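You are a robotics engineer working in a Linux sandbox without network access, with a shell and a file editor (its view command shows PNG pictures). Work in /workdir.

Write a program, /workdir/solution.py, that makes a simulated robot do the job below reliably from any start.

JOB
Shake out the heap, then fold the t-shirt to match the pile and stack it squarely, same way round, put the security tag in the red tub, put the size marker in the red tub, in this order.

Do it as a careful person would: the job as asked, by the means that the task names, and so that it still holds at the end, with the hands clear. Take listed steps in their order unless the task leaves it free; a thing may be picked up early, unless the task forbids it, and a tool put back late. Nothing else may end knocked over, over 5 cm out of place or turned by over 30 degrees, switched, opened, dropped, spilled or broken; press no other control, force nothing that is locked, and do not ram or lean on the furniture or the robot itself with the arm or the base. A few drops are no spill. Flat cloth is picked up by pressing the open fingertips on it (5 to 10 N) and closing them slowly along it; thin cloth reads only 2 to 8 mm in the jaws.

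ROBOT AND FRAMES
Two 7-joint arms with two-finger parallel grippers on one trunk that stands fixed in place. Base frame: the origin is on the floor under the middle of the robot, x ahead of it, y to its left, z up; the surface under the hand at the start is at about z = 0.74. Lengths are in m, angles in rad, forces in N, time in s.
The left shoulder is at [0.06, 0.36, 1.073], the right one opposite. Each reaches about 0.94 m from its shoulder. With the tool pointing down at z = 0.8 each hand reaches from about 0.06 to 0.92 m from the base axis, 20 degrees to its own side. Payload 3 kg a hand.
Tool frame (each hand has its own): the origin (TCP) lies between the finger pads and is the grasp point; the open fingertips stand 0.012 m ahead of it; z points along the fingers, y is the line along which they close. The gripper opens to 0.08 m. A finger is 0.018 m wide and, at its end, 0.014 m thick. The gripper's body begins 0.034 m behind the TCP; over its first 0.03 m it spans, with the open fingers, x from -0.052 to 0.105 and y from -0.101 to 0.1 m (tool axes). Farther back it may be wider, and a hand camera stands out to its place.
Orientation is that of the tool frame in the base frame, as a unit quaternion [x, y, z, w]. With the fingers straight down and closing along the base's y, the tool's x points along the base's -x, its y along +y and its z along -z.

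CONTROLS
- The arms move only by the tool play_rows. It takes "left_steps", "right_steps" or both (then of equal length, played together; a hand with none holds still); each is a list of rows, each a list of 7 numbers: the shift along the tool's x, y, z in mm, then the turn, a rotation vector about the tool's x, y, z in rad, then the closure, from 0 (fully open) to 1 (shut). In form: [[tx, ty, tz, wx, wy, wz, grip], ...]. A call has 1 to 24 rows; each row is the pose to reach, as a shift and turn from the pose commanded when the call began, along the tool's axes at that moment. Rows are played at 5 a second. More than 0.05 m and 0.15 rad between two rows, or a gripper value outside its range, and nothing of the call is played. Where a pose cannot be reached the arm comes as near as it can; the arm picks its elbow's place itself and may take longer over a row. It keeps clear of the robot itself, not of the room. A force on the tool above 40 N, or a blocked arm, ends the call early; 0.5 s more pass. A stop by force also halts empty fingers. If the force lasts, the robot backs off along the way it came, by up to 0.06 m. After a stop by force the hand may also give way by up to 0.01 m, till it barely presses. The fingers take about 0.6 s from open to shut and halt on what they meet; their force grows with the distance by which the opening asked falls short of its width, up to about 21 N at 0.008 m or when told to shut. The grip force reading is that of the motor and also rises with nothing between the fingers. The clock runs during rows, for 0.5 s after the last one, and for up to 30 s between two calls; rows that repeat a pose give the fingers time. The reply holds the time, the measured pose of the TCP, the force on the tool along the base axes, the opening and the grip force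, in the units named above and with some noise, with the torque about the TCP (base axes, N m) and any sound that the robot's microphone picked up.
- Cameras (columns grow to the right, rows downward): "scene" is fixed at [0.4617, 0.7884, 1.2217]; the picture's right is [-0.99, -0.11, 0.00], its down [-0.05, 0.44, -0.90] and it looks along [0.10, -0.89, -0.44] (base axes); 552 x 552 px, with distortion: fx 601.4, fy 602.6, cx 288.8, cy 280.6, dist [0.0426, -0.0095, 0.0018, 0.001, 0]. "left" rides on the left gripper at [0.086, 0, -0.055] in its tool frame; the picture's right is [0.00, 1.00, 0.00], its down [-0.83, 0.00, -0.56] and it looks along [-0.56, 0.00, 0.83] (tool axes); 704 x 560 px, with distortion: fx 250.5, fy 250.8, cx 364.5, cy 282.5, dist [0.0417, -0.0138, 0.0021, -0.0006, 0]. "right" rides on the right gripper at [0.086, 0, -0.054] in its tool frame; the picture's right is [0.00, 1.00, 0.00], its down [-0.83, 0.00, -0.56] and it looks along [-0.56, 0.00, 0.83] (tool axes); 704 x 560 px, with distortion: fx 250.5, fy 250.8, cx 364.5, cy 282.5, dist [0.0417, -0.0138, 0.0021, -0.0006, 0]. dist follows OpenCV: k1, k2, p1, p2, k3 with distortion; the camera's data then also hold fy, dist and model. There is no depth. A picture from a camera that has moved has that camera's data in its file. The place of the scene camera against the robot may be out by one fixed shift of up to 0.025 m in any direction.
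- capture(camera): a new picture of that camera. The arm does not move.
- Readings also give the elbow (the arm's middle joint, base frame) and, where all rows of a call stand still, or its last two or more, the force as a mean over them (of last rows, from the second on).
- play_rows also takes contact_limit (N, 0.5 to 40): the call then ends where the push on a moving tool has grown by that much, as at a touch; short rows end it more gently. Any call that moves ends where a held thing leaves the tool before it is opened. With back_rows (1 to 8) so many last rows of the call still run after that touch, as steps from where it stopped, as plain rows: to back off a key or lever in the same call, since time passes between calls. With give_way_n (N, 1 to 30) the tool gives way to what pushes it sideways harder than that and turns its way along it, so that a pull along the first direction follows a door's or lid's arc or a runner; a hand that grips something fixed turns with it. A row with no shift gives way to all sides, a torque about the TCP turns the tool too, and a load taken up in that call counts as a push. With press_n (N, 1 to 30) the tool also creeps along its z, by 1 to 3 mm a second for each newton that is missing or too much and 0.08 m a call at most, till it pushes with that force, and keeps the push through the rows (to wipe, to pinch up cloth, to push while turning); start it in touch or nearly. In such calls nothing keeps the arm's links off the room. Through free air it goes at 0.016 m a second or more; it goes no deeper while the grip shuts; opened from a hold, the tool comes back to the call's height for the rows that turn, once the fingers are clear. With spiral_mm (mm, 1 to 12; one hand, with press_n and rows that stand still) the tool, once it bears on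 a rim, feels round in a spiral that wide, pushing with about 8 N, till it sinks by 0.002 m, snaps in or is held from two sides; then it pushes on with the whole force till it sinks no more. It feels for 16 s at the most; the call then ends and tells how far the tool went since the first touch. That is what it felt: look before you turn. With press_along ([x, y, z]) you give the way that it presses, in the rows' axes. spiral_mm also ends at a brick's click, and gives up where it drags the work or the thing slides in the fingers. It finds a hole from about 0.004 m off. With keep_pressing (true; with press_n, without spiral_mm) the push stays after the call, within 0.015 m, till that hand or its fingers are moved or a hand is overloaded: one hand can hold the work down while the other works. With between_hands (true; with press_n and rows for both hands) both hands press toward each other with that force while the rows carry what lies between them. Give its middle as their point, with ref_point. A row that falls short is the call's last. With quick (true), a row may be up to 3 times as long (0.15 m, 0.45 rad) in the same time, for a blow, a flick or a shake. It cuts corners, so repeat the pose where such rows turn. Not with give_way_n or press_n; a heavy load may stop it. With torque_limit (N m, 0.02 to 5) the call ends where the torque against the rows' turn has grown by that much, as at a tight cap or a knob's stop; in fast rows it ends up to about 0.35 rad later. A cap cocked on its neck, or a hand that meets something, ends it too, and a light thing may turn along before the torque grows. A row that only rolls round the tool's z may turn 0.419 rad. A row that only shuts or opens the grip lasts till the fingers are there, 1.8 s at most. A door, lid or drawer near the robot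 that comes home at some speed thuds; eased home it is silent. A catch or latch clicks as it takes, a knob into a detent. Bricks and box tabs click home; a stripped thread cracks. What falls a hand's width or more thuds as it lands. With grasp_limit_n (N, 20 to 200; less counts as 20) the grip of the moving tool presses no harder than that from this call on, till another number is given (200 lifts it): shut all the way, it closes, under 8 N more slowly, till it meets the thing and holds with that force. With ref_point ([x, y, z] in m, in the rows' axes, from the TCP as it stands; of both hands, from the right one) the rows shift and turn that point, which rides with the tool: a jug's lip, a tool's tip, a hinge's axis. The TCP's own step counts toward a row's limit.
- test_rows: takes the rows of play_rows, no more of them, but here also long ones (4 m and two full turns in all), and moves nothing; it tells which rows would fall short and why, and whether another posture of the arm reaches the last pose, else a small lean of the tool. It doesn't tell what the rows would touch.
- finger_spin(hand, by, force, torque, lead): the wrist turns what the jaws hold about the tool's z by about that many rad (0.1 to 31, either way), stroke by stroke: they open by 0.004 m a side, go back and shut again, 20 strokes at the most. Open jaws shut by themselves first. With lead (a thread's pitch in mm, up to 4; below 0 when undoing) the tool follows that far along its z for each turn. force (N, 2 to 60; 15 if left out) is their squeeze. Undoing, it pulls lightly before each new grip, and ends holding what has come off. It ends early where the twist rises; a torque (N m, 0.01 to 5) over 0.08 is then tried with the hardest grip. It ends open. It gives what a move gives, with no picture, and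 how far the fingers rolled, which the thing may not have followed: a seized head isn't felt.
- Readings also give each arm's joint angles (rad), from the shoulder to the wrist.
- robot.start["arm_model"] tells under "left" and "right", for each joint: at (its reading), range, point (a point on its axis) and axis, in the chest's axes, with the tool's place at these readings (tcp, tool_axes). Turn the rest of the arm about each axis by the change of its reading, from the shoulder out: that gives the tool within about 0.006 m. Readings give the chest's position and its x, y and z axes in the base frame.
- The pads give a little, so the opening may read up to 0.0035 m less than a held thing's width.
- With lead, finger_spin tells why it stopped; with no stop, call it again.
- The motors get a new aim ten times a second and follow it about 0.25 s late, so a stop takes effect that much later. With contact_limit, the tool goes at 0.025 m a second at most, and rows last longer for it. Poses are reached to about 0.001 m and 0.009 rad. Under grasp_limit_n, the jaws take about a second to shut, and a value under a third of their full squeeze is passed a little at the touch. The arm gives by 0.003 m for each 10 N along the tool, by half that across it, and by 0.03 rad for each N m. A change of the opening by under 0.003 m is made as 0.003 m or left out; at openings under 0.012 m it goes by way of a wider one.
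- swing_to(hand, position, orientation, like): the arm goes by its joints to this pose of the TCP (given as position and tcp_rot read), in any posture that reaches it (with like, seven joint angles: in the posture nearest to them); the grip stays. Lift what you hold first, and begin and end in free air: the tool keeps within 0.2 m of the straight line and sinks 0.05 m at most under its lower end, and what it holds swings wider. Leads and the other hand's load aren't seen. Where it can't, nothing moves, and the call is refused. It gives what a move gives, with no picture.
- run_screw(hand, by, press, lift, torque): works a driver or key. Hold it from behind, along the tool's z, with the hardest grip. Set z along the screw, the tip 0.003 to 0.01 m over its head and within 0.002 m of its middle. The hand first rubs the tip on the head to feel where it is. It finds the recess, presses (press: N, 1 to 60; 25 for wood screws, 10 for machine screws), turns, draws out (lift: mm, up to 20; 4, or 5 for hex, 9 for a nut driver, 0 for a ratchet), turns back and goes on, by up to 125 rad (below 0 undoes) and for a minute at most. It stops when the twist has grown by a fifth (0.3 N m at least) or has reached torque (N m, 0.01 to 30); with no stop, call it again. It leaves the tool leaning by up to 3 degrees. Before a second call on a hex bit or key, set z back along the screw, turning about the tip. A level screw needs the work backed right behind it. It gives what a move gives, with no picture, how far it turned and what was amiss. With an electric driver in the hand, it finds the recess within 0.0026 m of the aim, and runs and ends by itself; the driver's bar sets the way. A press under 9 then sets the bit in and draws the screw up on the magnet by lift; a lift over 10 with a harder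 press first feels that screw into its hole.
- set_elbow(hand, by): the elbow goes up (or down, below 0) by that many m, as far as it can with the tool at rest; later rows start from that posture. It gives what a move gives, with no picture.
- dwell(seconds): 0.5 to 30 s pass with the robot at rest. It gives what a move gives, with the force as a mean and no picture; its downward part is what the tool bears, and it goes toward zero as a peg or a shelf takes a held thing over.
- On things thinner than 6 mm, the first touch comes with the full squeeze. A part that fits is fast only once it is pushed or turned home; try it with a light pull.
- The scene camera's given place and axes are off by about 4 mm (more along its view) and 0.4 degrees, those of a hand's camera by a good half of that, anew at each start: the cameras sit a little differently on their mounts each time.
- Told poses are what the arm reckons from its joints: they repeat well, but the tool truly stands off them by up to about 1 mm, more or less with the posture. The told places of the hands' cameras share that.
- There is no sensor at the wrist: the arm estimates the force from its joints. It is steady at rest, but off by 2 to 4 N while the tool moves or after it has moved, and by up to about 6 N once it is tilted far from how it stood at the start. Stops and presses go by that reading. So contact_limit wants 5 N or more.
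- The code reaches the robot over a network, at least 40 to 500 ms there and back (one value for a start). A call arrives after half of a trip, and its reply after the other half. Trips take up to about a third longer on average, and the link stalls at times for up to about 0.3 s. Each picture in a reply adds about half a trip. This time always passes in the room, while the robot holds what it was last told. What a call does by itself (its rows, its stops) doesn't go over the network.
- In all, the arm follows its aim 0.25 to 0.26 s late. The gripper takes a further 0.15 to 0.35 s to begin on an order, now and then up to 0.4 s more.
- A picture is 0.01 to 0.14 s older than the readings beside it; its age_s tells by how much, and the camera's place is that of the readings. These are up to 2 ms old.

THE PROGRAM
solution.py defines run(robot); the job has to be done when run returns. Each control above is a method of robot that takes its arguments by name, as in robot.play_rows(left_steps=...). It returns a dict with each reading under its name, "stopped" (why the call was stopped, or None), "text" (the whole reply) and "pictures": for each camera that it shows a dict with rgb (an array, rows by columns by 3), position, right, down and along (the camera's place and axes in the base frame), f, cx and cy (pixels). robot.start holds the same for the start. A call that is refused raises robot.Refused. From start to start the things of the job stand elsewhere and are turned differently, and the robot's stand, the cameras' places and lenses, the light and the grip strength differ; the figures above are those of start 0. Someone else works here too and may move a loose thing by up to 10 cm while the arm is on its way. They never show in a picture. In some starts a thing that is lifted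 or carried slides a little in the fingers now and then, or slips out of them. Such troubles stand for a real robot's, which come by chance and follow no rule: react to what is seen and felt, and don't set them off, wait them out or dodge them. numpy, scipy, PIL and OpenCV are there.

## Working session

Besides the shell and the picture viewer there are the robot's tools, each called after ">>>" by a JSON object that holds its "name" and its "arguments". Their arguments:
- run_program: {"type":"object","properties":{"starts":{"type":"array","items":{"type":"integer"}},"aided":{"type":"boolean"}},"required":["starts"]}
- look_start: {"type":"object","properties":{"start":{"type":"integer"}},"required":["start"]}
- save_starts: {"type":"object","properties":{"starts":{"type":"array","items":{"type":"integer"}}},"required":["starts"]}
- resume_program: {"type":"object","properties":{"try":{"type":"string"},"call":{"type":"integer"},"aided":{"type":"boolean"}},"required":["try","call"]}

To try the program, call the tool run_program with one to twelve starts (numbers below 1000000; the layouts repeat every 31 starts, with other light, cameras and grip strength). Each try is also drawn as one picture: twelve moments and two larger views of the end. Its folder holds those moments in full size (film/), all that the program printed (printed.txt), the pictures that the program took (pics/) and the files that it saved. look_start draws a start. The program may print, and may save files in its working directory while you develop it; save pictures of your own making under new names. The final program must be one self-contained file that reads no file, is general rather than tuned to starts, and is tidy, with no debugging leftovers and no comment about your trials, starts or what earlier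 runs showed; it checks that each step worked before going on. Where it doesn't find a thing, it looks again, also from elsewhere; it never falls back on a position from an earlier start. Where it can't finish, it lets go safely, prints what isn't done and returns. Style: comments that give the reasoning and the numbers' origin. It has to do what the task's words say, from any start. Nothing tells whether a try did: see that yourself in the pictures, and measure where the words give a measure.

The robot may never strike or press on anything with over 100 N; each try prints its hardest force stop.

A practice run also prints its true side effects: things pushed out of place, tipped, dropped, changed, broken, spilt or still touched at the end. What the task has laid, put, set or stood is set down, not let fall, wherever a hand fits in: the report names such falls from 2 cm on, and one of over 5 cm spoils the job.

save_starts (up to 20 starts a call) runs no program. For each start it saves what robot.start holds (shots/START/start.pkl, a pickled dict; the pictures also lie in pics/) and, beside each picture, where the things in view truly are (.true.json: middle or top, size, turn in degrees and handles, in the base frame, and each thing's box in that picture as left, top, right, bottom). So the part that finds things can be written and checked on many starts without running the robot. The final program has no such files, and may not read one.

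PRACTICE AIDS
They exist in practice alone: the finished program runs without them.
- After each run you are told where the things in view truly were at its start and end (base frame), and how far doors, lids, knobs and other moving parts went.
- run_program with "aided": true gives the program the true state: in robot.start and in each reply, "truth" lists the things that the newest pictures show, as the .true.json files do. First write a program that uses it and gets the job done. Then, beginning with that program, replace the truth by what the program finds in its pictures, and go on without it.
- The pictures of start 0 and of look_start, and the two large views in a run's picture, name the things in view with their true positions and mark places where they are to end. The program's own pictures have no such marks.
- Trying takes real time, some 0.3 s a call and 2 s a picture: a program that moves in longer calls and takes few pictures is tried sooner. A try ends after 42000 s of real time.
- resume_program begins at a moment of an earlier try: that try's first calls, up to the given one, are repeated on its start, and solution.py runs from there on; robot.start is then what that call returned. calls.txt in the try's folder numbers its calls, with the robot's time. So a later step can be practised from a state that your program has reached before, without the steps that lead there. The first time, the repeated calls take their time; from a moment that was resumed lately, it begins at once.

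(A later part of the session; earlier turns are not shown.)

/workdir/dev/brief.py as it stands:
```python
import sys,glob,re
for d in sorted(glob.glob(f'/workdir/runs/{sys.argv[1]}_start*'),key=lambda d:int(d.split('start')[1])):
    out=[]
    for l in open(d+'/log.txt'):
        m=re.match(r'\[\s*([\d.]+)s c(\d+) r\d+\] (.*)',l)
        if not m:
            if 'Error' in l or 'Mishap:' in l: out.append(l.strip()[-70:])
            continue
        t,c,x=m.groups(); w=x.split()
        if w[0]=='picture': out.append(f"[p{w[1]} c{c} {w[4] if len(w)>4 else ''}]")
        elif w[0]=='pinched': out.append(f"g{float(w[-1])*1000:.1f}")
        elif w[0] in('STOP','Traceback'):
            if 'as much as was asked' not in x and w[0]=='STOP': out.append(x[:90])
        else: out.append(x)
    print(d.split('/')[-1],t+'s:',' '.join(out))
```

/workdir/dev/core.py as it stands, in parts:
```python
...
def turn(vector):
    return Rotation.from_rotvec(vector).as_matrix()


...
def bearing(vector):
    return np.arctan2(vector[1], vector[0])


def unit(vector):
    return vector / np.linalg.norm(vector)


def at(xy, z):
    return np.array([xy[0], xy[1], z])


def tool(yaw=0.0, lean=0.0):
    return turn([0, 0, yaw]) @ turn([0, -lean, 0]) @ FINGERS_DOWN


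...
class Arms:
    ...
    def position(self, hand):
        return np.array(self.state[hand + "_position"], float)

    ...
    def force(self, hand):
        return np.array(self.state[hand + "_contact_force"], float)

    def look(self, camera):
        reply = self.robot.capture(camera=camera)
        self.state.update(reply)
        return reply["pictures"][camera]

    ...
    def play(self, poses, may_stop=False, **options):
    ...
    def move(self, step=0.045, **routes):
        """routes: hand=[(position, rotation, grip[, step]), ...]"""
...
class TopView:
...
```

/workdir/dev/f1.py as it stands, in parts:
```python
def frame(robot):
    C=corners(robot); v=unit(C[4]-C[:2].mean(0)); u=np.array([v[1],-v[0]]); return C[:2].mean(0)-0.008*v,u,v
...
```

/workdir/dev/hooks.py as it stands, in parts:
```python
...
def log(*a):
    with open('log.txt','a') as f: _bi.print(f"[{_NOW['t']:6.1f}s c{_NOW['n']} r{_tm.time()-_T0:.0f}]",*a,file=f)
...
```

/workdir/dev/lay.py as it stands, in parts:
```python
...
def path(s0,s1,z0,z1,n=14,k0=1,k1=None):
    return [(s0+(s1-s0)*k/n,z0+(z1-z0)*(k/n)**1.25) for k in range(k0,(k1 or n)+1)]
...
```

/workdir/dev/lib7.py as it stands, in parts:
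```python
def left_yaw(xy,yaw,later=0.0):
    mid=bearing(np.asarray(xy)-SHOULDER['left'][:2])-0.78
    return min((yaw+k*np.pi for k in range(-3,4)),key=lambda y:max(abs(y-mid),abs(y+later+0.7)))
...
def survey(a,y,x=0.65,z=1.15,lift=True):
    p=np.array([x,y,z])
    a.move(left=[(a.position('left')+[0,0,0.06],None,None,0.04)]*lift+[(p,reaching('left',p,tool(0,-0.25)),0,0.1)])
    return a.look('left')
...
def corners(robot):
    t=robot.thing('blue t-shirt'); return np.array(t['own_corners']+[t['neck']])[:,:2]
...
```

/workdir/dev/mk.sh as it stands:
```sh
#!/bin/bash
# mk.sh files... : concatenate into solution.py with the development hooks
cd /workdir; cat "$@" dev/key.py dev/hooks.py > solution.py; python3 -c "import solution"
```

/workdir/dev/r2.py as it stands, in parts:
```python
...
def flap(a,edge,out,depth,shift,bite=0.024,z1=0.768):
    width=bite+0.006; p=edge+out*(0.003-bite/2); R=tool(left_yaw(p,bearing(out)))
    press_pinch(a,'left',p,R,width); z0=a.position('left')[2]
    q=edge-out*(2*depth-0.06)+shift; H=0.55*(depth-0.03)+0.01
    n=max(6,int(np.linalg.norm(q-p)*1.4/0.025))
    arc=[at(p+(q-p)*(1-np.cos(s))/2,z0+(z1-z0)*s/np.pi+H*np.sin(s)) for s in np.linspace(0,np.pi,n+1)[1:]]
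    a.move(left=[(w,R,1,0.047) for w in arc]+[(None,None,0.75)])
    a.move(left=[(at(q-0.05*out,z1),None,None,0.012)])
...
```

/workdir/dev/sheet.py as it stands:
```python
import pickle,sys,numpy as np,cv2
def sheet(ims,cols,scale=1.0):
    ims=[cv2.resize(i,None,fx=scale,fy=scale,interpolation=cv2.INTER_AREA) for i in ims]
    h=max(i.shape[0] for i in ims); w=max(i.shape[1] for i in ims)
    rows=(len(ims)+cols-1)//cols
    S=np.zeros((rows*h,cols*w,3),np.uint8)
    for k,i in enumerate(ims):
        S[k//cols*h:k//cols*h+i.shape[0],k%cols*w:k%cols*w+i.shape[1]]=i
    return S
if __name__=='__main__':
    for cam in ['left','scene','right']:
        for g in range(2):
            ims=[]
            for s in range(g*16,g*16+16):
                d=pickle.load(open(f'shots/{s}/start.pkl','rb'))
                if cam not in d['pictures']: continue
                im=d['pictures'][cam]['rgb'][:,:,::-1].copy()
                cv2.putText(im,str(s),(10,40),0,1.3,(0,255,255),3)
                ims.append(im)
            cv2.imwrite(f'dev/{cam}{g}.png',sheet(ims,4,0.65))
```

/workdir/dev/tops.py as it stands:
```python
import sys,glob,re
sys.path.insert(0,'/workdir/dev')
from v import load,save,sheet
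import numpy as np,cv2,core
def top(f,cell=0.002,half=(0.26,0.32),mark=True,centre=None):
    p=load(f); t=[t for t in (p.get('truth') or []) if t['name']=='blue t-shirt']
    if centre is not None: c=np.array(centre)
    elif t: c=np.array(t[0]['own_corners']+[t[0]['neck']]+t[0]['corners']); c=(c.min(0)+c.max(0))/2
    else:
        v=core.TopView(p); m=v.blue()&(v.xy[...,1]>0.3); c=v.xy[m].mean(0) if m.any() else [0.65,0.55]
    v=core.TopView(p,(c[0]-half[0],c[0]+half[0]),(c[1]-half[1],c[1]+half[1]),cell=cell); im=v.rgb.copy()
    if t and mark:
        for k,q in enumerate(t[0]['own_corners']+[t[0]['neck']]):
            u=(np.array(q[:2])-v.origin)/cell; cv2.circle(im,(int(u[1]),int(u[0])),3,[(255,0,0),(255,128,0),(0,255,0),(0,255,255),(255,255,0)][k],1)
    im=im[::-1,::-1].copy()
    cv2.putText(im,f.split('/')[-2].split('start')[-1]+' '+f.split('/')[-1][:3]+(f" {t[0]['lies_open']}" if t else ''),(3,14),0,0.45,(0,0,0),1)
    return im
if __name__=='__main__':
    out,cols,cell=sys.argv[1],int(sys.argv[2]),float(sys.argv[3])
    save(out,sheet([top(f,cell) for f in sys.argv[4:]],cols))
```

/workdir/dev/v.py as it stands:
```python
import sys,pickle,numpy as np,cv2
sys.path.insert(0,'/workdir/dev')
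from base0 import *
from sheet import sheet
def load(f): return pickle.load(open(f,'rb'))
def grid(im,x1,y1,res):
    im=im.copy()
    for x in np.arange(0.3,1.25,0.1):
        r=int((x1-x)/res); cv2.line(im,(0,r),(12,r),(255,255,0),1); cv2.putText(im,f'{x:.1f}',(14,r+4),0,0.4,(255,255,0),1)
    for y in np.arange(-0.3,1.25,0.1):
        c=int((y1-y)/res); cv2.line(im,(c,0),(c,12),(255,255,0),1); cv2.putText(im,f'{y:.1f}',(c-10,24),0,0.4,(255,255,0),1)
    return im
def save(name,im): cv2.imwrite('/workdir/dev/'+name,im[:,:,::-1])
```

View /workdir/dev/out.png

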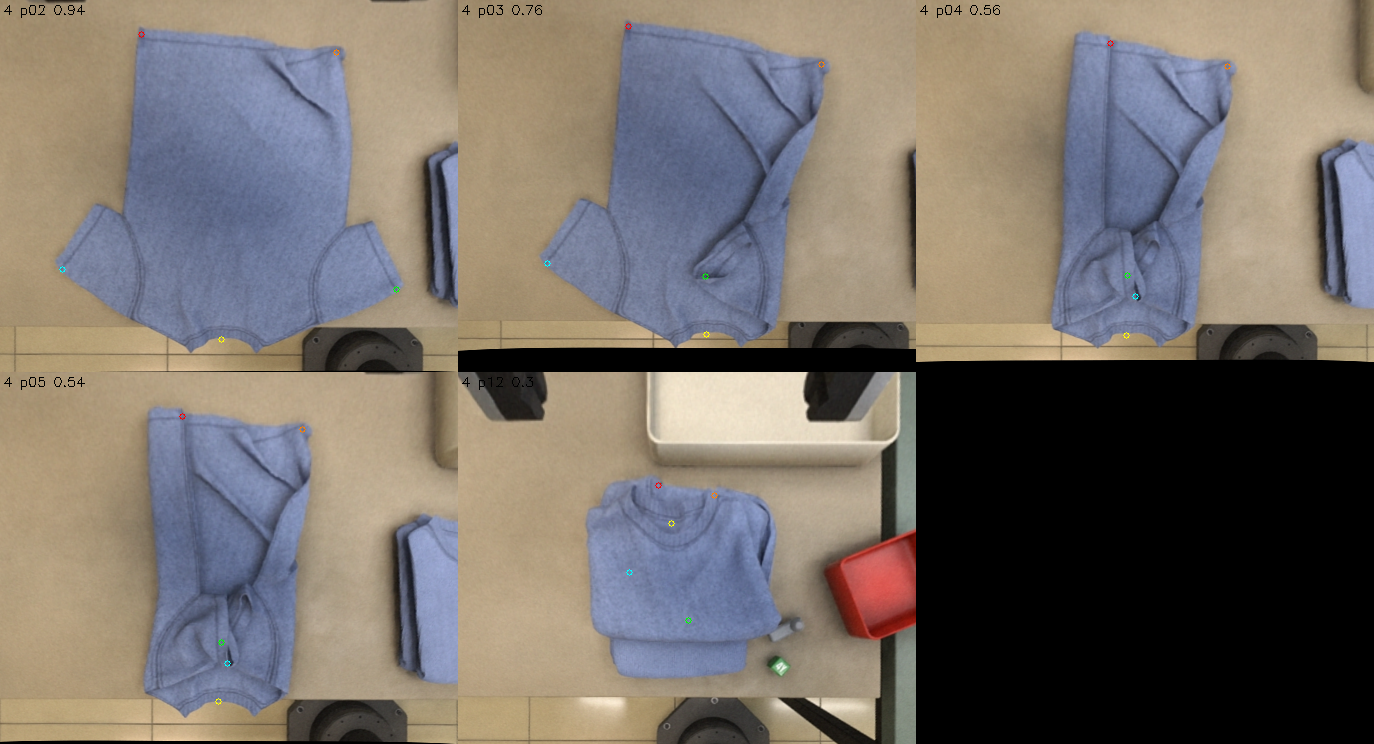

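View /workdir/dev/out2.png

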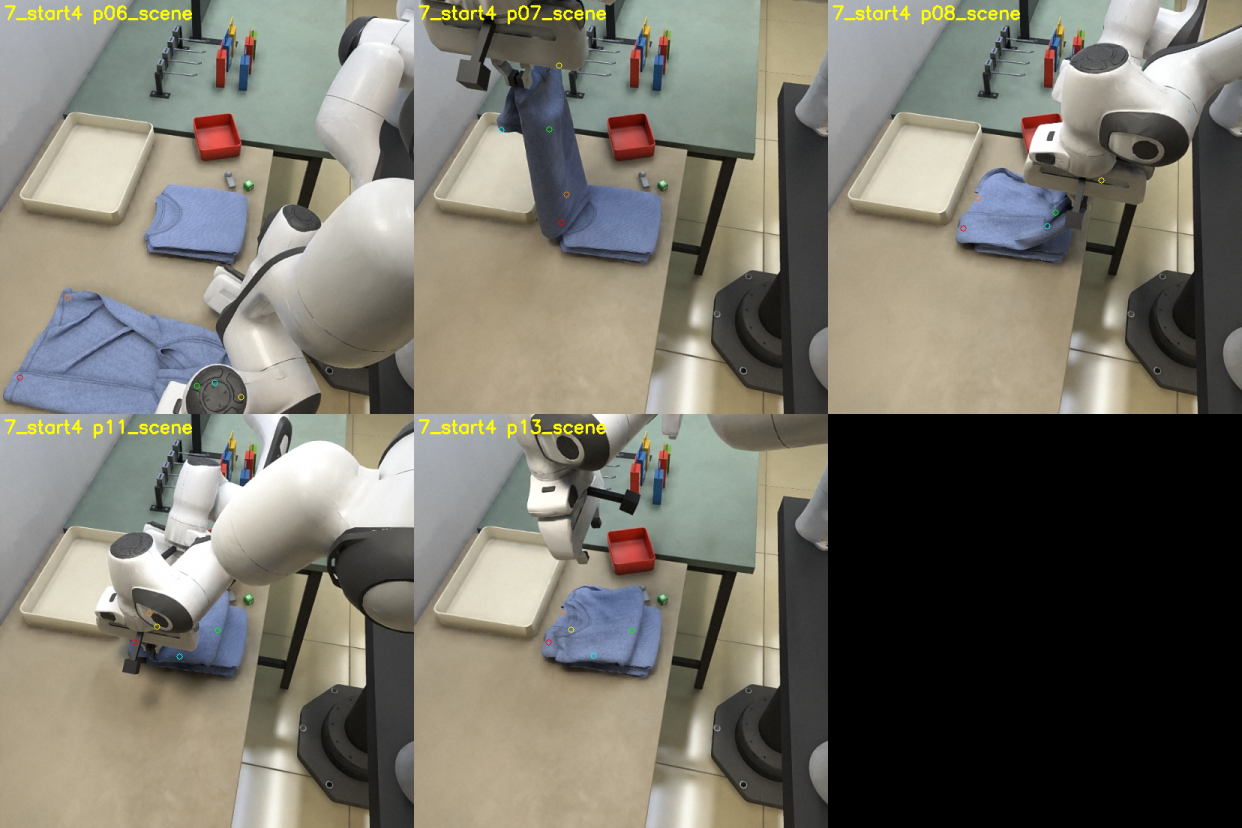

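```bash
cd /workdir
python3 dev/brief.py 012 | cut -c1-900
```

```text
012_start0 79.6s: [p1 c6 0.32] cycle 0 n:5/s2:7 g3.1 [p2 c13 0.42] cycle 1 h0:0 g3.7 handover 0.0031 [p3 c22 0.31] T s2:8 g7.1 taut 0.36 0.457 0.0068 0.0031 ishap: move refused: row 5 steps farther than a row can; nothing moved
012_start1 95.8s: [p1 c6 0.33] cycle 0 s3:2/h0:7 g5.0 [p2 c13 0.36] cycle 1 s2:1 g4.2 [p3 c20 0.33] cycle 2 h0:0/s3:8 g3.1 handover 0.0039 [p4 c29 0.29] T s2:1/n:9 g4.5 taut 0.36 0.458 0.0045 0.0039 ishap: move refused: row 5 steps farther than a row can; nothing moved
012_start2 67.9s: [p1 c6 0.32] cycle 0 s2:5/n:6 g3.5 [p2 c13 0.37] cycle 1 h0:0/h1:9 g3.7 handover 0.0042 [p3 c22 0.31] T n:6/s2:8 g4.8 taut 0.36 0.459 0.0048 0.004 ishap: move refused: row 5 steps farther than a row can; nothing moved
012_start3 137.6s: [p1 c6 0.3] cycle 0 s3:1/h0:7 g3.0 [p2 c13 0.38] cycle 1 h1:1 g2.2 handover 0.0033 [p3 c22 0.35] T n:6 g3.7 taut 0.36 0.458 0.0037 0.0033 laid kind 1 smax 0.16 [p4 c30 0.53] X h0:3/s2:8 R h1:1 g3.3 taut 0.187 0.253 0.003 0.0033 laid kind 0 smax 0.16 [p5 c38 0.37] X s3:1 R h1:1 g4.4 taut 0.304 0.405 0.0041 0.0033 laid kind 1 smax 0.16 [p6 c46 0.55] X s2:0 R h1:1 g2.2 taut 0.22 0.319 0.0022 0.0033 laid kind 2 smax 0.16 [p7 c56 0.57] not flat
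012_start4 206.2s: [p1 c6 0.33] cycle 0 s2:2/n:7 g3.7 [p2 c13 0.38] cycle 1 s3:0 g2.7 [p3 c20 0.47] cycle 2 h1:0 g2.4 handover 0.0037 [p4 c29 0.36] T n:3 g3.7 taut 0.36 0.458 0.0037 0.0037 laid kind 1 smax 0.21 [p5 c37 0.6] X h0:0 R h1:0 g2.4 taut 0.21 0.28 0.0024 0.0037 laid kind 1 smax 0.21 [p6 c45 0.59] X s2:4 R h1:0 g2.0 taut 0.277 0.357 0.002 0.0037 laid kind 2 smax 0.21 [p7 c53 0.62] X s3:1 R h1:0/h0:8 g4.4 taut 0.351 0.45 0.0044 0.0037 laid kind 0 smax 0.21 [p8 c63 0.35] not flat
012_start5 85.7s: [p1 c6 0.35] cycle 0 s2:2/n:7 g4.6 [p2 c13 0.33] cycle 1 s3:2/h0:8 g4.0 [p3 c20 0.4] cycle 2 h1:0 g2.2 handover 0.0037 [p4 c29 0.35] T s3:0 g3.6 taut 0.36 0.459 0.0036 0.0037 ishap: move refused: row 5 steps farther than a row can; nothing moved
012_start7 104.3s: [p1 c6 0.32] cycle 0 s3:0 g3.6 [p2 c13 0.44] cycle 1 s2:1 g4.0 [p3 c20 0.35] cycle 2 h0:1 g2.0 handover 0.0033 [p4 c29 0.29] T s2:0 g4.0 taut 0.36 0.461 0.004 0.0033 ishap: move refused: row 5 steps farther than a row can; nothing moved
012_start14 101.3s: [p1 c6 0.37] cycle 0 s2:1/n:7 g3.8 [p2 c13 0.32] cycle 1 s3:1 g3.5 [p3 c20 0.38] cycle 2 h1:0 g2.1 handover 0.0032 [p4 c29 0.4] T s3:1 g2.1 taut 0.36 0.459 0.0021 0.0032 ishap: move refused: row 5 steps farther than a row can; nothing moved
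012_start15 22.0s: [p1 c6 0.31] cycle 0 s3:0 g0.0 <run_path>.Mishap: empty
012_start27 155.6s: [p1 c6 0.32] cycle 0 n:6/s2:7 g3.5 [p2 c13 0.39] cycle 1 h0:0 g4.2 handover 0.0042 [p3 c22 0.33] T s2:1 g4.6 taut 0.36 0.459 0.0045 0.0042 laid kind 1 smax 0.1 [p4 c30 0.42] X h1:0 R h0:0 g3.4 taut 0.197 0.259 0.0034 0.0043 laid kind 0 smax 0.1 [p5 c38 0.39] X s3:0 R h0:0 g6.2 taut 0.117 0.217 0.0051 0.0042 laid kind 1 smax 0.1 [p6 c46 0.21] X s2:3/h1:8 R h0:0 g3.5 taut 0.181 0.28 0.0035 0.0042 laid kind 2 smax 0.1 [p7 c56 0.24] not flat
```

```bash
cd /workdir && python3 dev/tops.py out.png 6 0.0021 $(for s in 0 1 2 3 4 5; do ls runs/012_start$s/p0[1-3]_left.pkl; done)
```

```text
(no output)
```

View /workdir/dev/out.png

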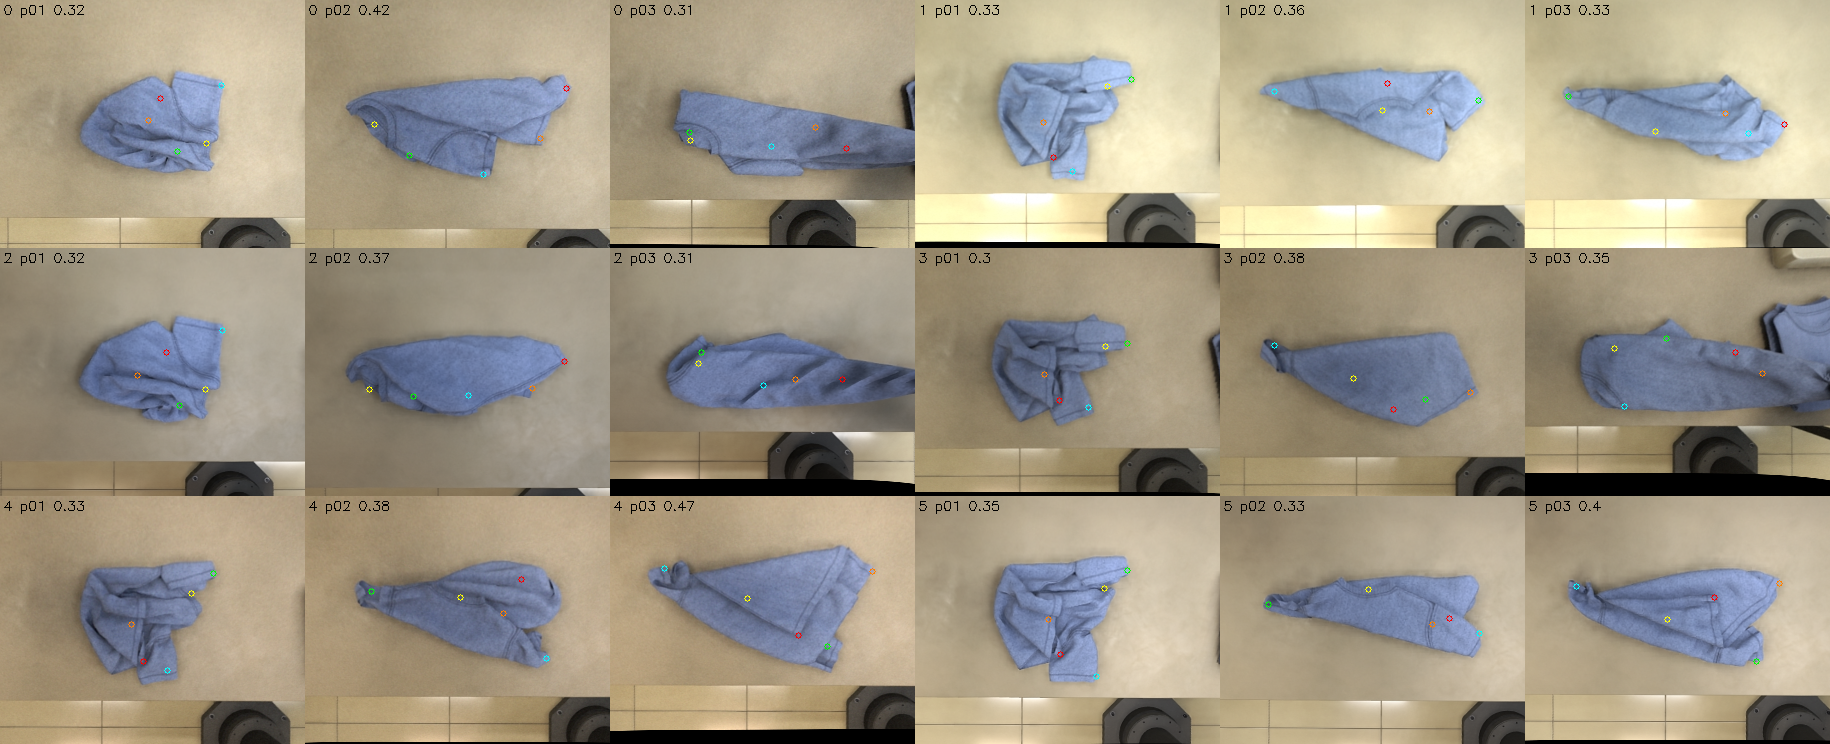

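```bash
cd /workdir && cat > dev/r3.py <<'EOF'
PT=dict(centre=[0.567,0.143,0.771],yaw=-88.0)
def carry(a,p,pivot,spin,shift,yaw,force=4,step=0.015):
    R=tool(yaw); a.move(left=[(at(p,0.85),R,0,0.1),(at(p,0.775),R,0,0.045),(at(p,0.758),R,0,0.012)])
    z=a.position('left')[2]; n=int(max((np.linalg.norm(shift)+abs(spin)*np.linalg.norm(p-pivot))/step,abs(spin)/0.08))+1
    rows=[(at(p,z),R,0)]*2+[(at(pivot+turn([0,0,spin*k/n])[:2,:2]@(p-pivot)+shift*k/n,z),tool(yaw+spin*k/n),0) for k in range(1,n+1)]
    a.play({'left':rows},press_n=force); log('slid',a.position('left').round(3),a.force('left'))
def see(a,robot):
    o,u,v=frame(robot); survey(a,0.6,0.68,1.12); o,u,v=frame(robot); log('frame',o.round(3),round(bearing(v),2)); return o,u,v
def run(robot):
    a=Arms(robot); a.look('left'); o,u,v=frame(robot); C=corners(robot); Z=np.zeros(2)
    d=unit(C[1]-(o+0.12*v)); carry(a,C[1]-0.03*d,Z,0,0.04*d,left_yaw(C[1],bearing(d)+np.pi/2) )
    o,u,v=see(a,robot); c=o+0.21*v; carry(a,c,c,0,np.array([0.68,0.6])-c,-1.0)
    o,u,v=see(a,robot); c=o+0.21*v; carry(a,c,c,-1.5,Z,0.0)
    o,u,v=see(a,robot); c=o+0.21*v; p=o+0.04*v; carry(a,p,c+0.05*v,-0.8,Z,left_yaw(p,bearing(v),-0.8))
    o,u,v=see(a,robot); c=o+0.21*v; p=o+0.34*v; carry(a,p,c-0.05*v,-0.8,Z,left_yaw(p,bearing(v),-0.8))
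    o,u,v=see(a,robot)
EOF
dev/mk.sh dev/core.py dev/lib7.py dev/lay.py dev/f1.py dev/g1.py dev/r3.py
```

```text
(no output)
```

>>> {"name": "resume_program", "arguments": {"try": "014_start4", "call": 52, "aided": true}}

```text
start 4: the program ran to its end; ended at 213 s after 21 calls; force stops 0; side effects: none; picture: runs/018_start4/film.png
truly, at the start (base frame, m): blue t-shirt middle [0.668, 0.493, 0.77], its own corners (two of the hem, then the upper outer ends) [[0.598, 0.485, 0.742], [0.653, 0.491, 0.741], [0.705, 0.391, 0.741], [0.609, 0.568, 0.741]], the middle of its top edge [0.755, 0.466, 0.744], 20% lying open; security tag middle [0.517, -0.007, 0.751], turned -64.0 degrees; red tub top [0.577, -0.137, 0.743], turned -158.0 degrees; size marker middle [0.467, 0.004, 0.75], turned -133.0 degrees; folded blue t-shirt middle [0.567, 0.143, 0.771], turned -88.0 degrees; folded blue t-shirt middle [0.577, 0.148, 0.75], turned -90.0 degrees; red tub middle [0.577, -0.137, 0.762], turned -158.0 degrees; rim block pack middle [0.545, -0.399, 0.802], turned -85.0 degrees; lint sheet pack middle [0.615, -0.399, 0.807], turned -86.0 degrees; lint sheet pack middle [0.545, -0.482, 0.807], turned -85.0 degrees; display hook middle [0.735, -0.34, 0.807], turned -90.0 degrees; rim block pack middle [0.615, -0.482, 0.802], turned -94.0 degrees; clothes basket middle [0.865, 0.026, 0.765], turned -90.0 degrees; display hook middle [0.735, -0.4, 0.807], turned -90.0 degrees
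truly, at the end (base frame, m): blue t-shirt middle [0.659, 0.544, 0.748], its own corners (two of the hem, then the upper outer ends) [[0.813, 0.358, 0.742], [0.55, 0.356, 0.755], [0.456, 0.66, 0.75], [0.847, 0.676, 0.748]], the middle of its top edge [0.654, 0.675, 0.745], 70% lying open; security tag middle [0.517, -0.007, 0.751], turned -64.0 degrees; red tub top [0.577, -0.137, 0.743], turned -158.0 degrees; size marker middle [0.467, 0.004, 0.75], turned -133.0 degrees; rim block pack middle [0.545, -0.399, 0.802], turned -85.0 degrees; lint sheet pack middle [0.615, -0.399, 0.807], turned -86.0 degrees; red tub middle [0.577, -0.137, 0.762], turned -158.0 degrees; lint sheet pack middle [0.545, -0.482, 0.807], turned -85.0 degrees; rim block pack middle [0.615, -0.482, 0.802], turned -94.0 degrees; display hook middle [0.735, -0.34, 0.807], turned -90.0 degrees; display hook middle [0.735, -0.4, 0.807], turned -90.0 degrees; display hook middle [0.735, -0.46, 0.807], turned -90.0 degrees
```

```bash
cd /workdir; cut -c1-200 runs/018*/log.txt | head -40; python3 dev/tops.py out.png 3 0.0014 runs/018_start4/p0[1-6]_left.pkl
```

```text
[   0.0s c1 r3] picture 1 left open 0.92 top 0.767
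[ 169.0s c3 r23] slid [0.785 0.358 0.755] [-0.3  2.3  6. ]
[ 171.8s c5 r33] picture 2 left open 0.95 top 0.766
[ 171.8s c5 r33] frame [0.827 0.471] 3.03
[ 178.4s c7 r56] slid [0.68  0.601 0.756] [-1.  -0.4  3.8]
[ 180.8s c9 r69] picture 3 left open 0.85 top 0.773
[ 180.8s c9 r69] frame [0.876 0.568] -3.13
[ 189.2s c11 r114] slid [0.666 0.565 0.756] [1.  0.3 4.7]
[ 191.9s c13 r131] picture 4 left open 0.63 top 0.784
[ 191.9s c13 r131] frame [0.826 0.502] 2.77
[ 199.1s c15 r171] slid [0.669 0.393 0.757] [1.8 1.3 3.8]
[ 201.7s c17 r184] picture 5 left open 0.68 top 0.788
[ 201.7s c17 r184] frame [0.685 0.354] 2.05
[ 208.7s c19 r217] slid [0.666 0.667 0.755] [-1.7  1.4  3.5]
[ 211.6s c21 r236] picture 6 left open 0.7 top 0.775
[ 211.6s c21 r236] frame [0.682 0.349] 1.66
```

View /workdir/dev/out.png

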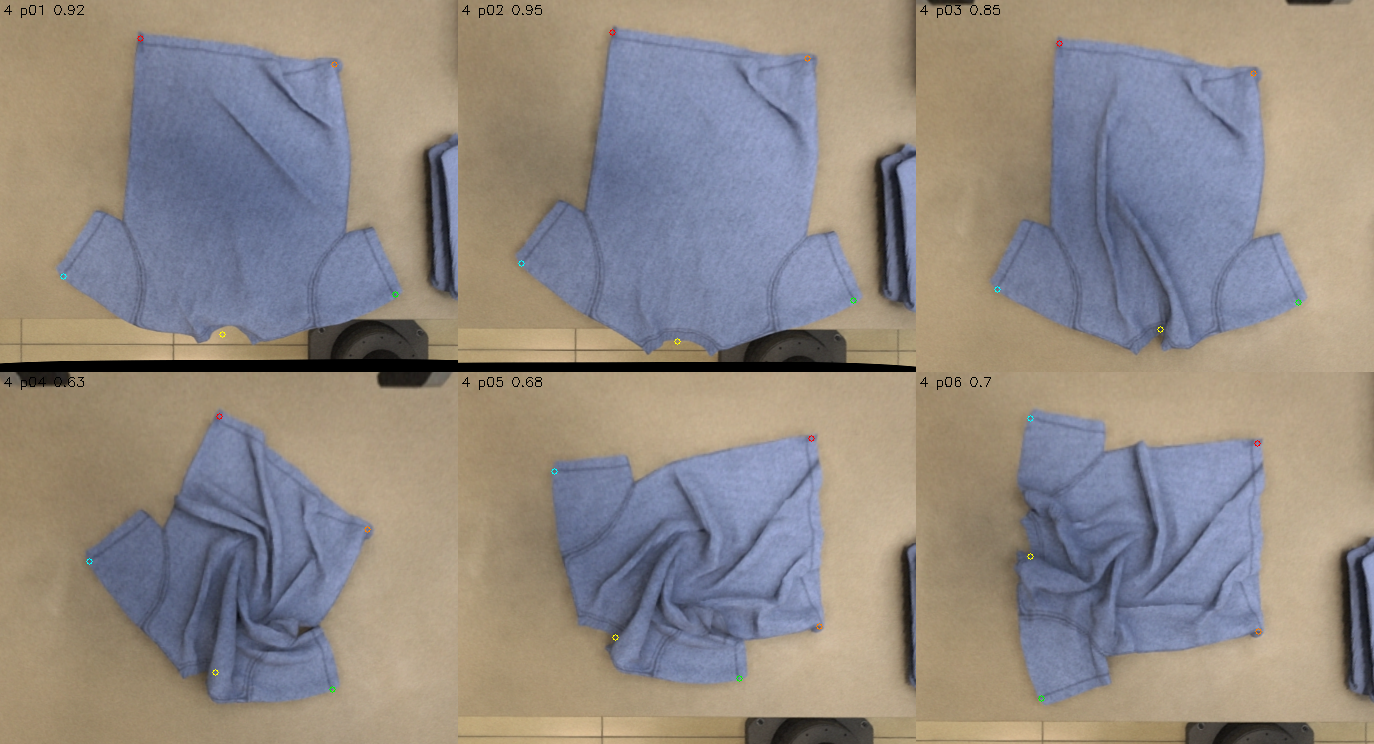

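```bash
cd /workdir
python3 dev/brief.py 013 | cut -c1-900; python3 - <<'EOF'
import sys; sys.path.insert(0,'dev')
from v import load,save,sheet
import core,numpy as np,cv2,glob
ims=[]
for f in sorted(glob.glob('runs/013_start4/p*_left.pkl'))+['runs/018_start4/p02_left.pkl','runs/018_start4/p03_left.pkl','runs/016_start4/p02_left.pkl','runs/017_start4/p12_left.pkl']:
    p=load(f); t=[t for t in p['truth'] if t['name']=='blue t-shirt']
    if not t: continue
    c=t[0]['neck']; v=core.TopView(p,(c[0]-0.1,c[0]+0.1),(c[1]-0.1,c[1]+0.1),z=max(c[2],0.744),cell=0.0006); im=v.rgb[::-1,::-1].copy(); cv2.putText(im,f[5:8]+f[-13:-4],(3,14),0,0.5,(255,255,0),1); ims.append(im)
save('out.png',sheet(ims,5))
EOF
```

```text
013_start4 187.0s: W 0.2683858234647393 yaw -0.258629568171542 [p1 c3 0.14] [0.731, 0.414, 0.752] [[0.804, 0.541, 1.145], [0.697, 0.281, 1.179], [0.683, 0.289, 0.829], [0.818, 0.533, 0.808]] [p2 c5 0.59] mid s [0.26, 0.27, 0.12, 0.06, 0.02] d [0.27, -0.0, -0.01, 0.3, 0.13] [p3 c8 0.76] back s [0.01, 0.02, 0.27, 0.37, 0.36] d [0.27, -0.0, -0.12, 0.25, 0.11] [p4 c11 0.76] fwd s [0.37, 0.38, 0.09, 0.07, 0.03] d [0.27, 0.0, -0.01, 0.27, 0.12] [p5 c15 0.71] g2.7 [p6 c20 0.83]
```

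View /workdir/dev/out.png

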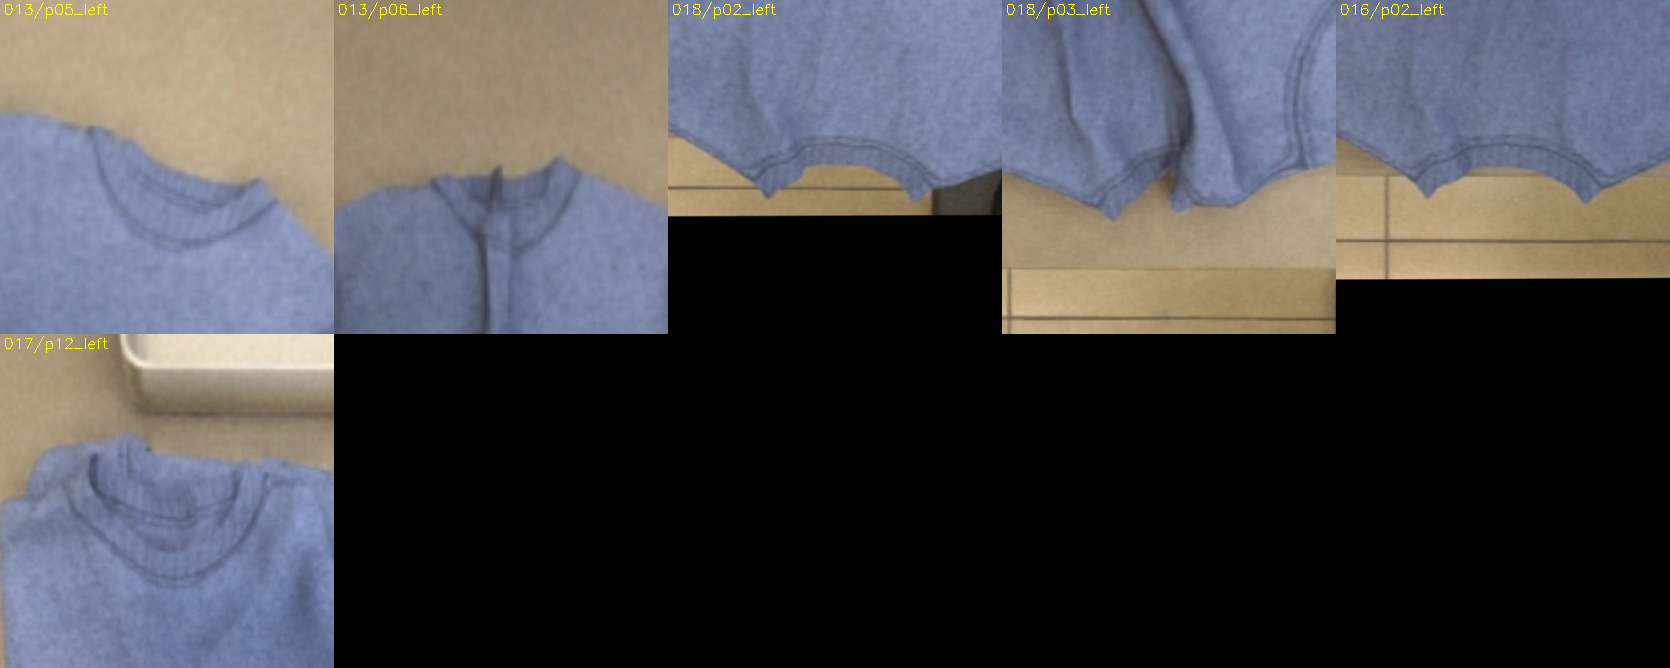

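```bash
cd /workdir && python3 - <<'EOF'
import json,glob,numpy as np,collections
names=collections.Counter(); rows=[]
for s in range(31):
    T={}
    for f in glob.glob(f'shots/{s}/**/*.true.json',recursive=True):
        d=json.load(open(f)); d=d if isinstance(d,list) else d.get('things',d)
        for t in d:
            if 'centre' in t and (t['name'] not in T or t['centre'][2]>T[t['name']]['centre'][2]): T[t['name']]=t
    names.update(T.keys()); rows.append(T)
print(names)
print(sorted(round(T['folded blue t-shirt']['centre'][1],2) for T in rows))
for n in ('clothes basket','red tub','security tag','size marker'):
    print(n,rows[4].get(n))
D=np.array([np.array(T['clothes basket']['centre'])-[0,T['folded blue t-shirt']['centre'][1],0] for T in rows if 'clothes basket' in T]); print(D.min(0),D.max(0))
order=np.argsort([T['folded blue t-shirt']['centre'][1] for T in rows]); print([(int(i),*np.round(rows[i]['folded blue t-shirt']['centre'][:2],2).tolist()) for i in order])
EOF
grep -E "^(22|23|24|25|26|27|28) " runs/012_start4/moves.txt | cut -c1-330; python3 - <<'EOF'
import pickle
s=pickle.load(open('/workdir/shots/0/start.pkl','rb')); print([j['range'] for j in s['arm_model']['right']['joints']] if 'joints' in s['arm_model']['right'] else s['arm_model']['right'].keys())
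EOF
grep -h "^\(5\|12\) " runs/012_start4/moves.txt | cut -c1-250; grep "^[34] " runs/018_start4/moves.txt | cut -c1-250
```

```text
Counter({'blue t-shirt': 31, 'security tag': 31, 'size marker': 31, 'lint sheet pack': 31, 'rim block pack': 31, 'red tub': 31, 'folded blue t-shirt': 31, 'display hook': 29, 'clothes basket': 9})
[-0.07, -0.05, 0.0, 0.02, 0.04, 0.04, 0.06, 0.06, 0.07, 0.07, 0.08, 0.08, 0.09, 0.09, 0.12, 0.12, 0.12, 0.13, 0.14, 0.14, 0.15, 0.15, 0.15, 0.16, 0.16, 0.16, 0.17, 0.17, 0.18, 0.19, 0.21]
clothes basket {'name': 'clothes basket', 'centre': [0.865, 0.026, 0.765], 'size': [0.31, 0.24, 0.05], 'yaw': -90.0, 'tilt': 0, 'foot_top_z': [0.74, 0.79], 'box': [26, 149, 191, 299]}
red tub {'name': 'red tub', 'centre': [0.577, -0.137, 0.762], 'size': [0.11, 0.13, 0.045], 'yaw': -158.0, 'tilt': 0, 'foot_top_z': [0.74, 0.785], 'box': [258, 155, 321, 215]}
security tag {'name': 'security tag', 'centre': [0.517, -0.007, 0.751], 'size': [0.05, 0.018, 0.022], 'yaw': -64.0, 'tilt': 0, 'foot_top_z': [0.74, 0.762], 'box': [299, 228, 314, 252]}
size marker {'name': 'size marker', 'centre': [0.467, 0.004, 0.75], 'size': [0.02, 0.02, 0.02], 'yaw': -133.0, 'tilt': 0, 'foot_top_z': [0.74, 0.76], 'box': [324, 239, 339, 255]}
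[ 0.865 -0.117  0.765] [ 0.885 -0.035  0.765]
[(13, 0.58, -0.06), (14, 0.58, -0.05), (23, 0.62, 0.0), (2, 0.58, 0.02), (7, 0.57, 0.04), (26, 0.58, 0.04), (6, 0.58, 0.06), (10, 0.56, 0.06), (28, 0.58, 0.07), (5, 0.58, 0.07), (1, 0.57, 0.08), (19, 0.58, 0.08), (0, 0.58, 0.09), (30, 0.56, 0.09), (25, 0.58, 0.12), (12, 0.57, 0.12), (11, 0.58, 0.12), (20, 0.59, 0.13), (8, 0.59, 0.14), (4, 0.57, 0.14), (15, 0.57, 0.15), (21, 0.57, 0.15), (24, 0.56, 0.15), (16, 0.57, 0.16), (22, 0.58, 0.16), (17, 0.59, 0.16), (29, 0.58, 0.17), (3, 0.58, 0.17), (18, 0.59, 0.18), (9, 0.58, 0.19), (27, 0.57, 0.21)]
22 69.6 {'press_n': 7} | l n3 [0.6627, 0.4167, 0.7586] gap 0.0024 F [1.0, 0.5, 5.6] q [-0.222, 0.689, 0.12, 1.967, -0.159, 0.49, -1.333]
23 72.7 {'quick': True} | l n10 [0.5802, 0.6801, 1.277] gap 0.0024 F [1.3, 1.1, 0.4] q [-0.504, 0.222, -0.054, 1.246, 0.007, 1.677, -1.159]
24 76.1 {'quick': True} | l n10 [0.5805, 0.6801, 1.2808] gap 0.0024 F [0.2, -0.6, 0.9] q [-0.494, 0.223, -0.073, 1.237, 0.021, 1.681, -1.157]
25 81.3 {'quick': True} | l n17 [0.5495, 0.3608, 1.0194] gap 0.0024 F [0.5, 1.3, 1.2] q [-0.386, 0.278, 0.162, 1.901, 0.527, 1.676, -2.524] | r n17 [0.4885, 0.2677, 0.993] gap 0.0639 F [2.4, -1.0, 0.5] q [0.463, 0.648, 0.531, 1.593, -2.634, 0.155, -0.813]
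26 85.4 {} | r n5 [0.5434, 0.3516, 0.9898] gap 0.0037 F [2.9, -1.7, 0.3] q [0.805, 0.953, 0.073, 1.08, -1.784, -0.089, -1.47]
27 87.4 {} | l n1 [0.5493, 0.3605, 1.019] gap 0.0479 F [0.0, 2.1, 1.7] q [-0.386, 0.281, 0.164, 1.897, 0.522, 1.679, -2.525]
28 90.9 {'quick': True} | l n11 [0.629, 0.6205, 1.1195] gap 0.0799 F [-0.8, -0.3, 1.7] q [-0.29, 0.386, -0.14, 1.388, -0.044, 1.6, -0.419] | r n11 [0.5298, 0.3003, 0.9292] gap 0.0037 F [2.2, -0.1, 0.4] q [0.656, 0.846, 0.243, 1.457, -1.321, 0.021, -2.039]
dict_keys(['at', 'range', 'point', 'axis', 'slides', 'tcp', 'tool_axes'])
5 18.3 {'quick': True} | l n6 [0.6496, 0.6134, 1.1481] gap 0.0799 F [-1.1, 0.2, 1.1] q [-0.204, 0.466, -0.239, 1.201, -0.002, 1.714, -0.431]
12 41.7 {'quick': True} | l n6 [0.6486, 0.6147, 1.1496] gap 0.0799 F [-0.3, 1.6, 0.4] q [-0.188, 0.459, -0.26, 1.213, 0.007, 1.703, -0.438]
3 169.0 {'press_n': 4} | l n5 [0.7854, 0.3581, 0.7553] gap 0.0799 F [-0.3, 2.3, 6.0] q [0.106, 0.997, -0.134, 1.368, 0.152, 0.791, 0.511]
4 171.8 {'quick': True} | l n7 [0.6773, 0.6012, 1.117] gap 0.0799 F [-0.6, 0.4, 0.7] q [-0.236, 0.541, -0.164, 1.155, -0.003, 1.676, -0.386]
```

```bash
cd /workdir && python3 - <<'EOF'
import sys,pickle,glob; sys.path.insert(0,'dev')
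from v import load,save,sheet
import core,numpy as np,cv2
s=pickle.load(open('shots/0/start.pkl','rb')); print(np.round(s['arm_model']['right']['range'],2).tolist()); print(np.round(s['arm_model']['left']['range'],2).tolist())
ims=[]
for f in ['runs/012_start14/p04_left.pkl','runs/012_start2/p03_left.pkl','runs/012_start7/p04_left.pkl','runs/012_start27/p03_left.pkl']:
    p=load(f); v=core.TopView(p,(0.3,1.1),(-0.1,1.3),cell=0.002); im=v.rgb[::-1,::-1].copy()
    for y in np.arange(0,1.3,0.1): cv2.putText(im,f'{y:.1f}',(int((1.3-y)/0.002)-10,390),0,0.4,(255,0,0),1)
    ims.append(im)
save('out.png',sheet(ims,2))
EOF
```

```text
[[-2.86, 2.86], [-1.73, 1.73], [-2.86, 2.86], [0.1, 3.04], [-2.86, 2.86], [-0.58, 3.12], [-3.65, 2.08]]
[[-2.86, 2.86], [-1.73, 1.73], [-2.86, 2.86], [0.1, 3.04], [-2.86, 2.86], [-0.58, 3.12], [-3.65, 2.08]]
```

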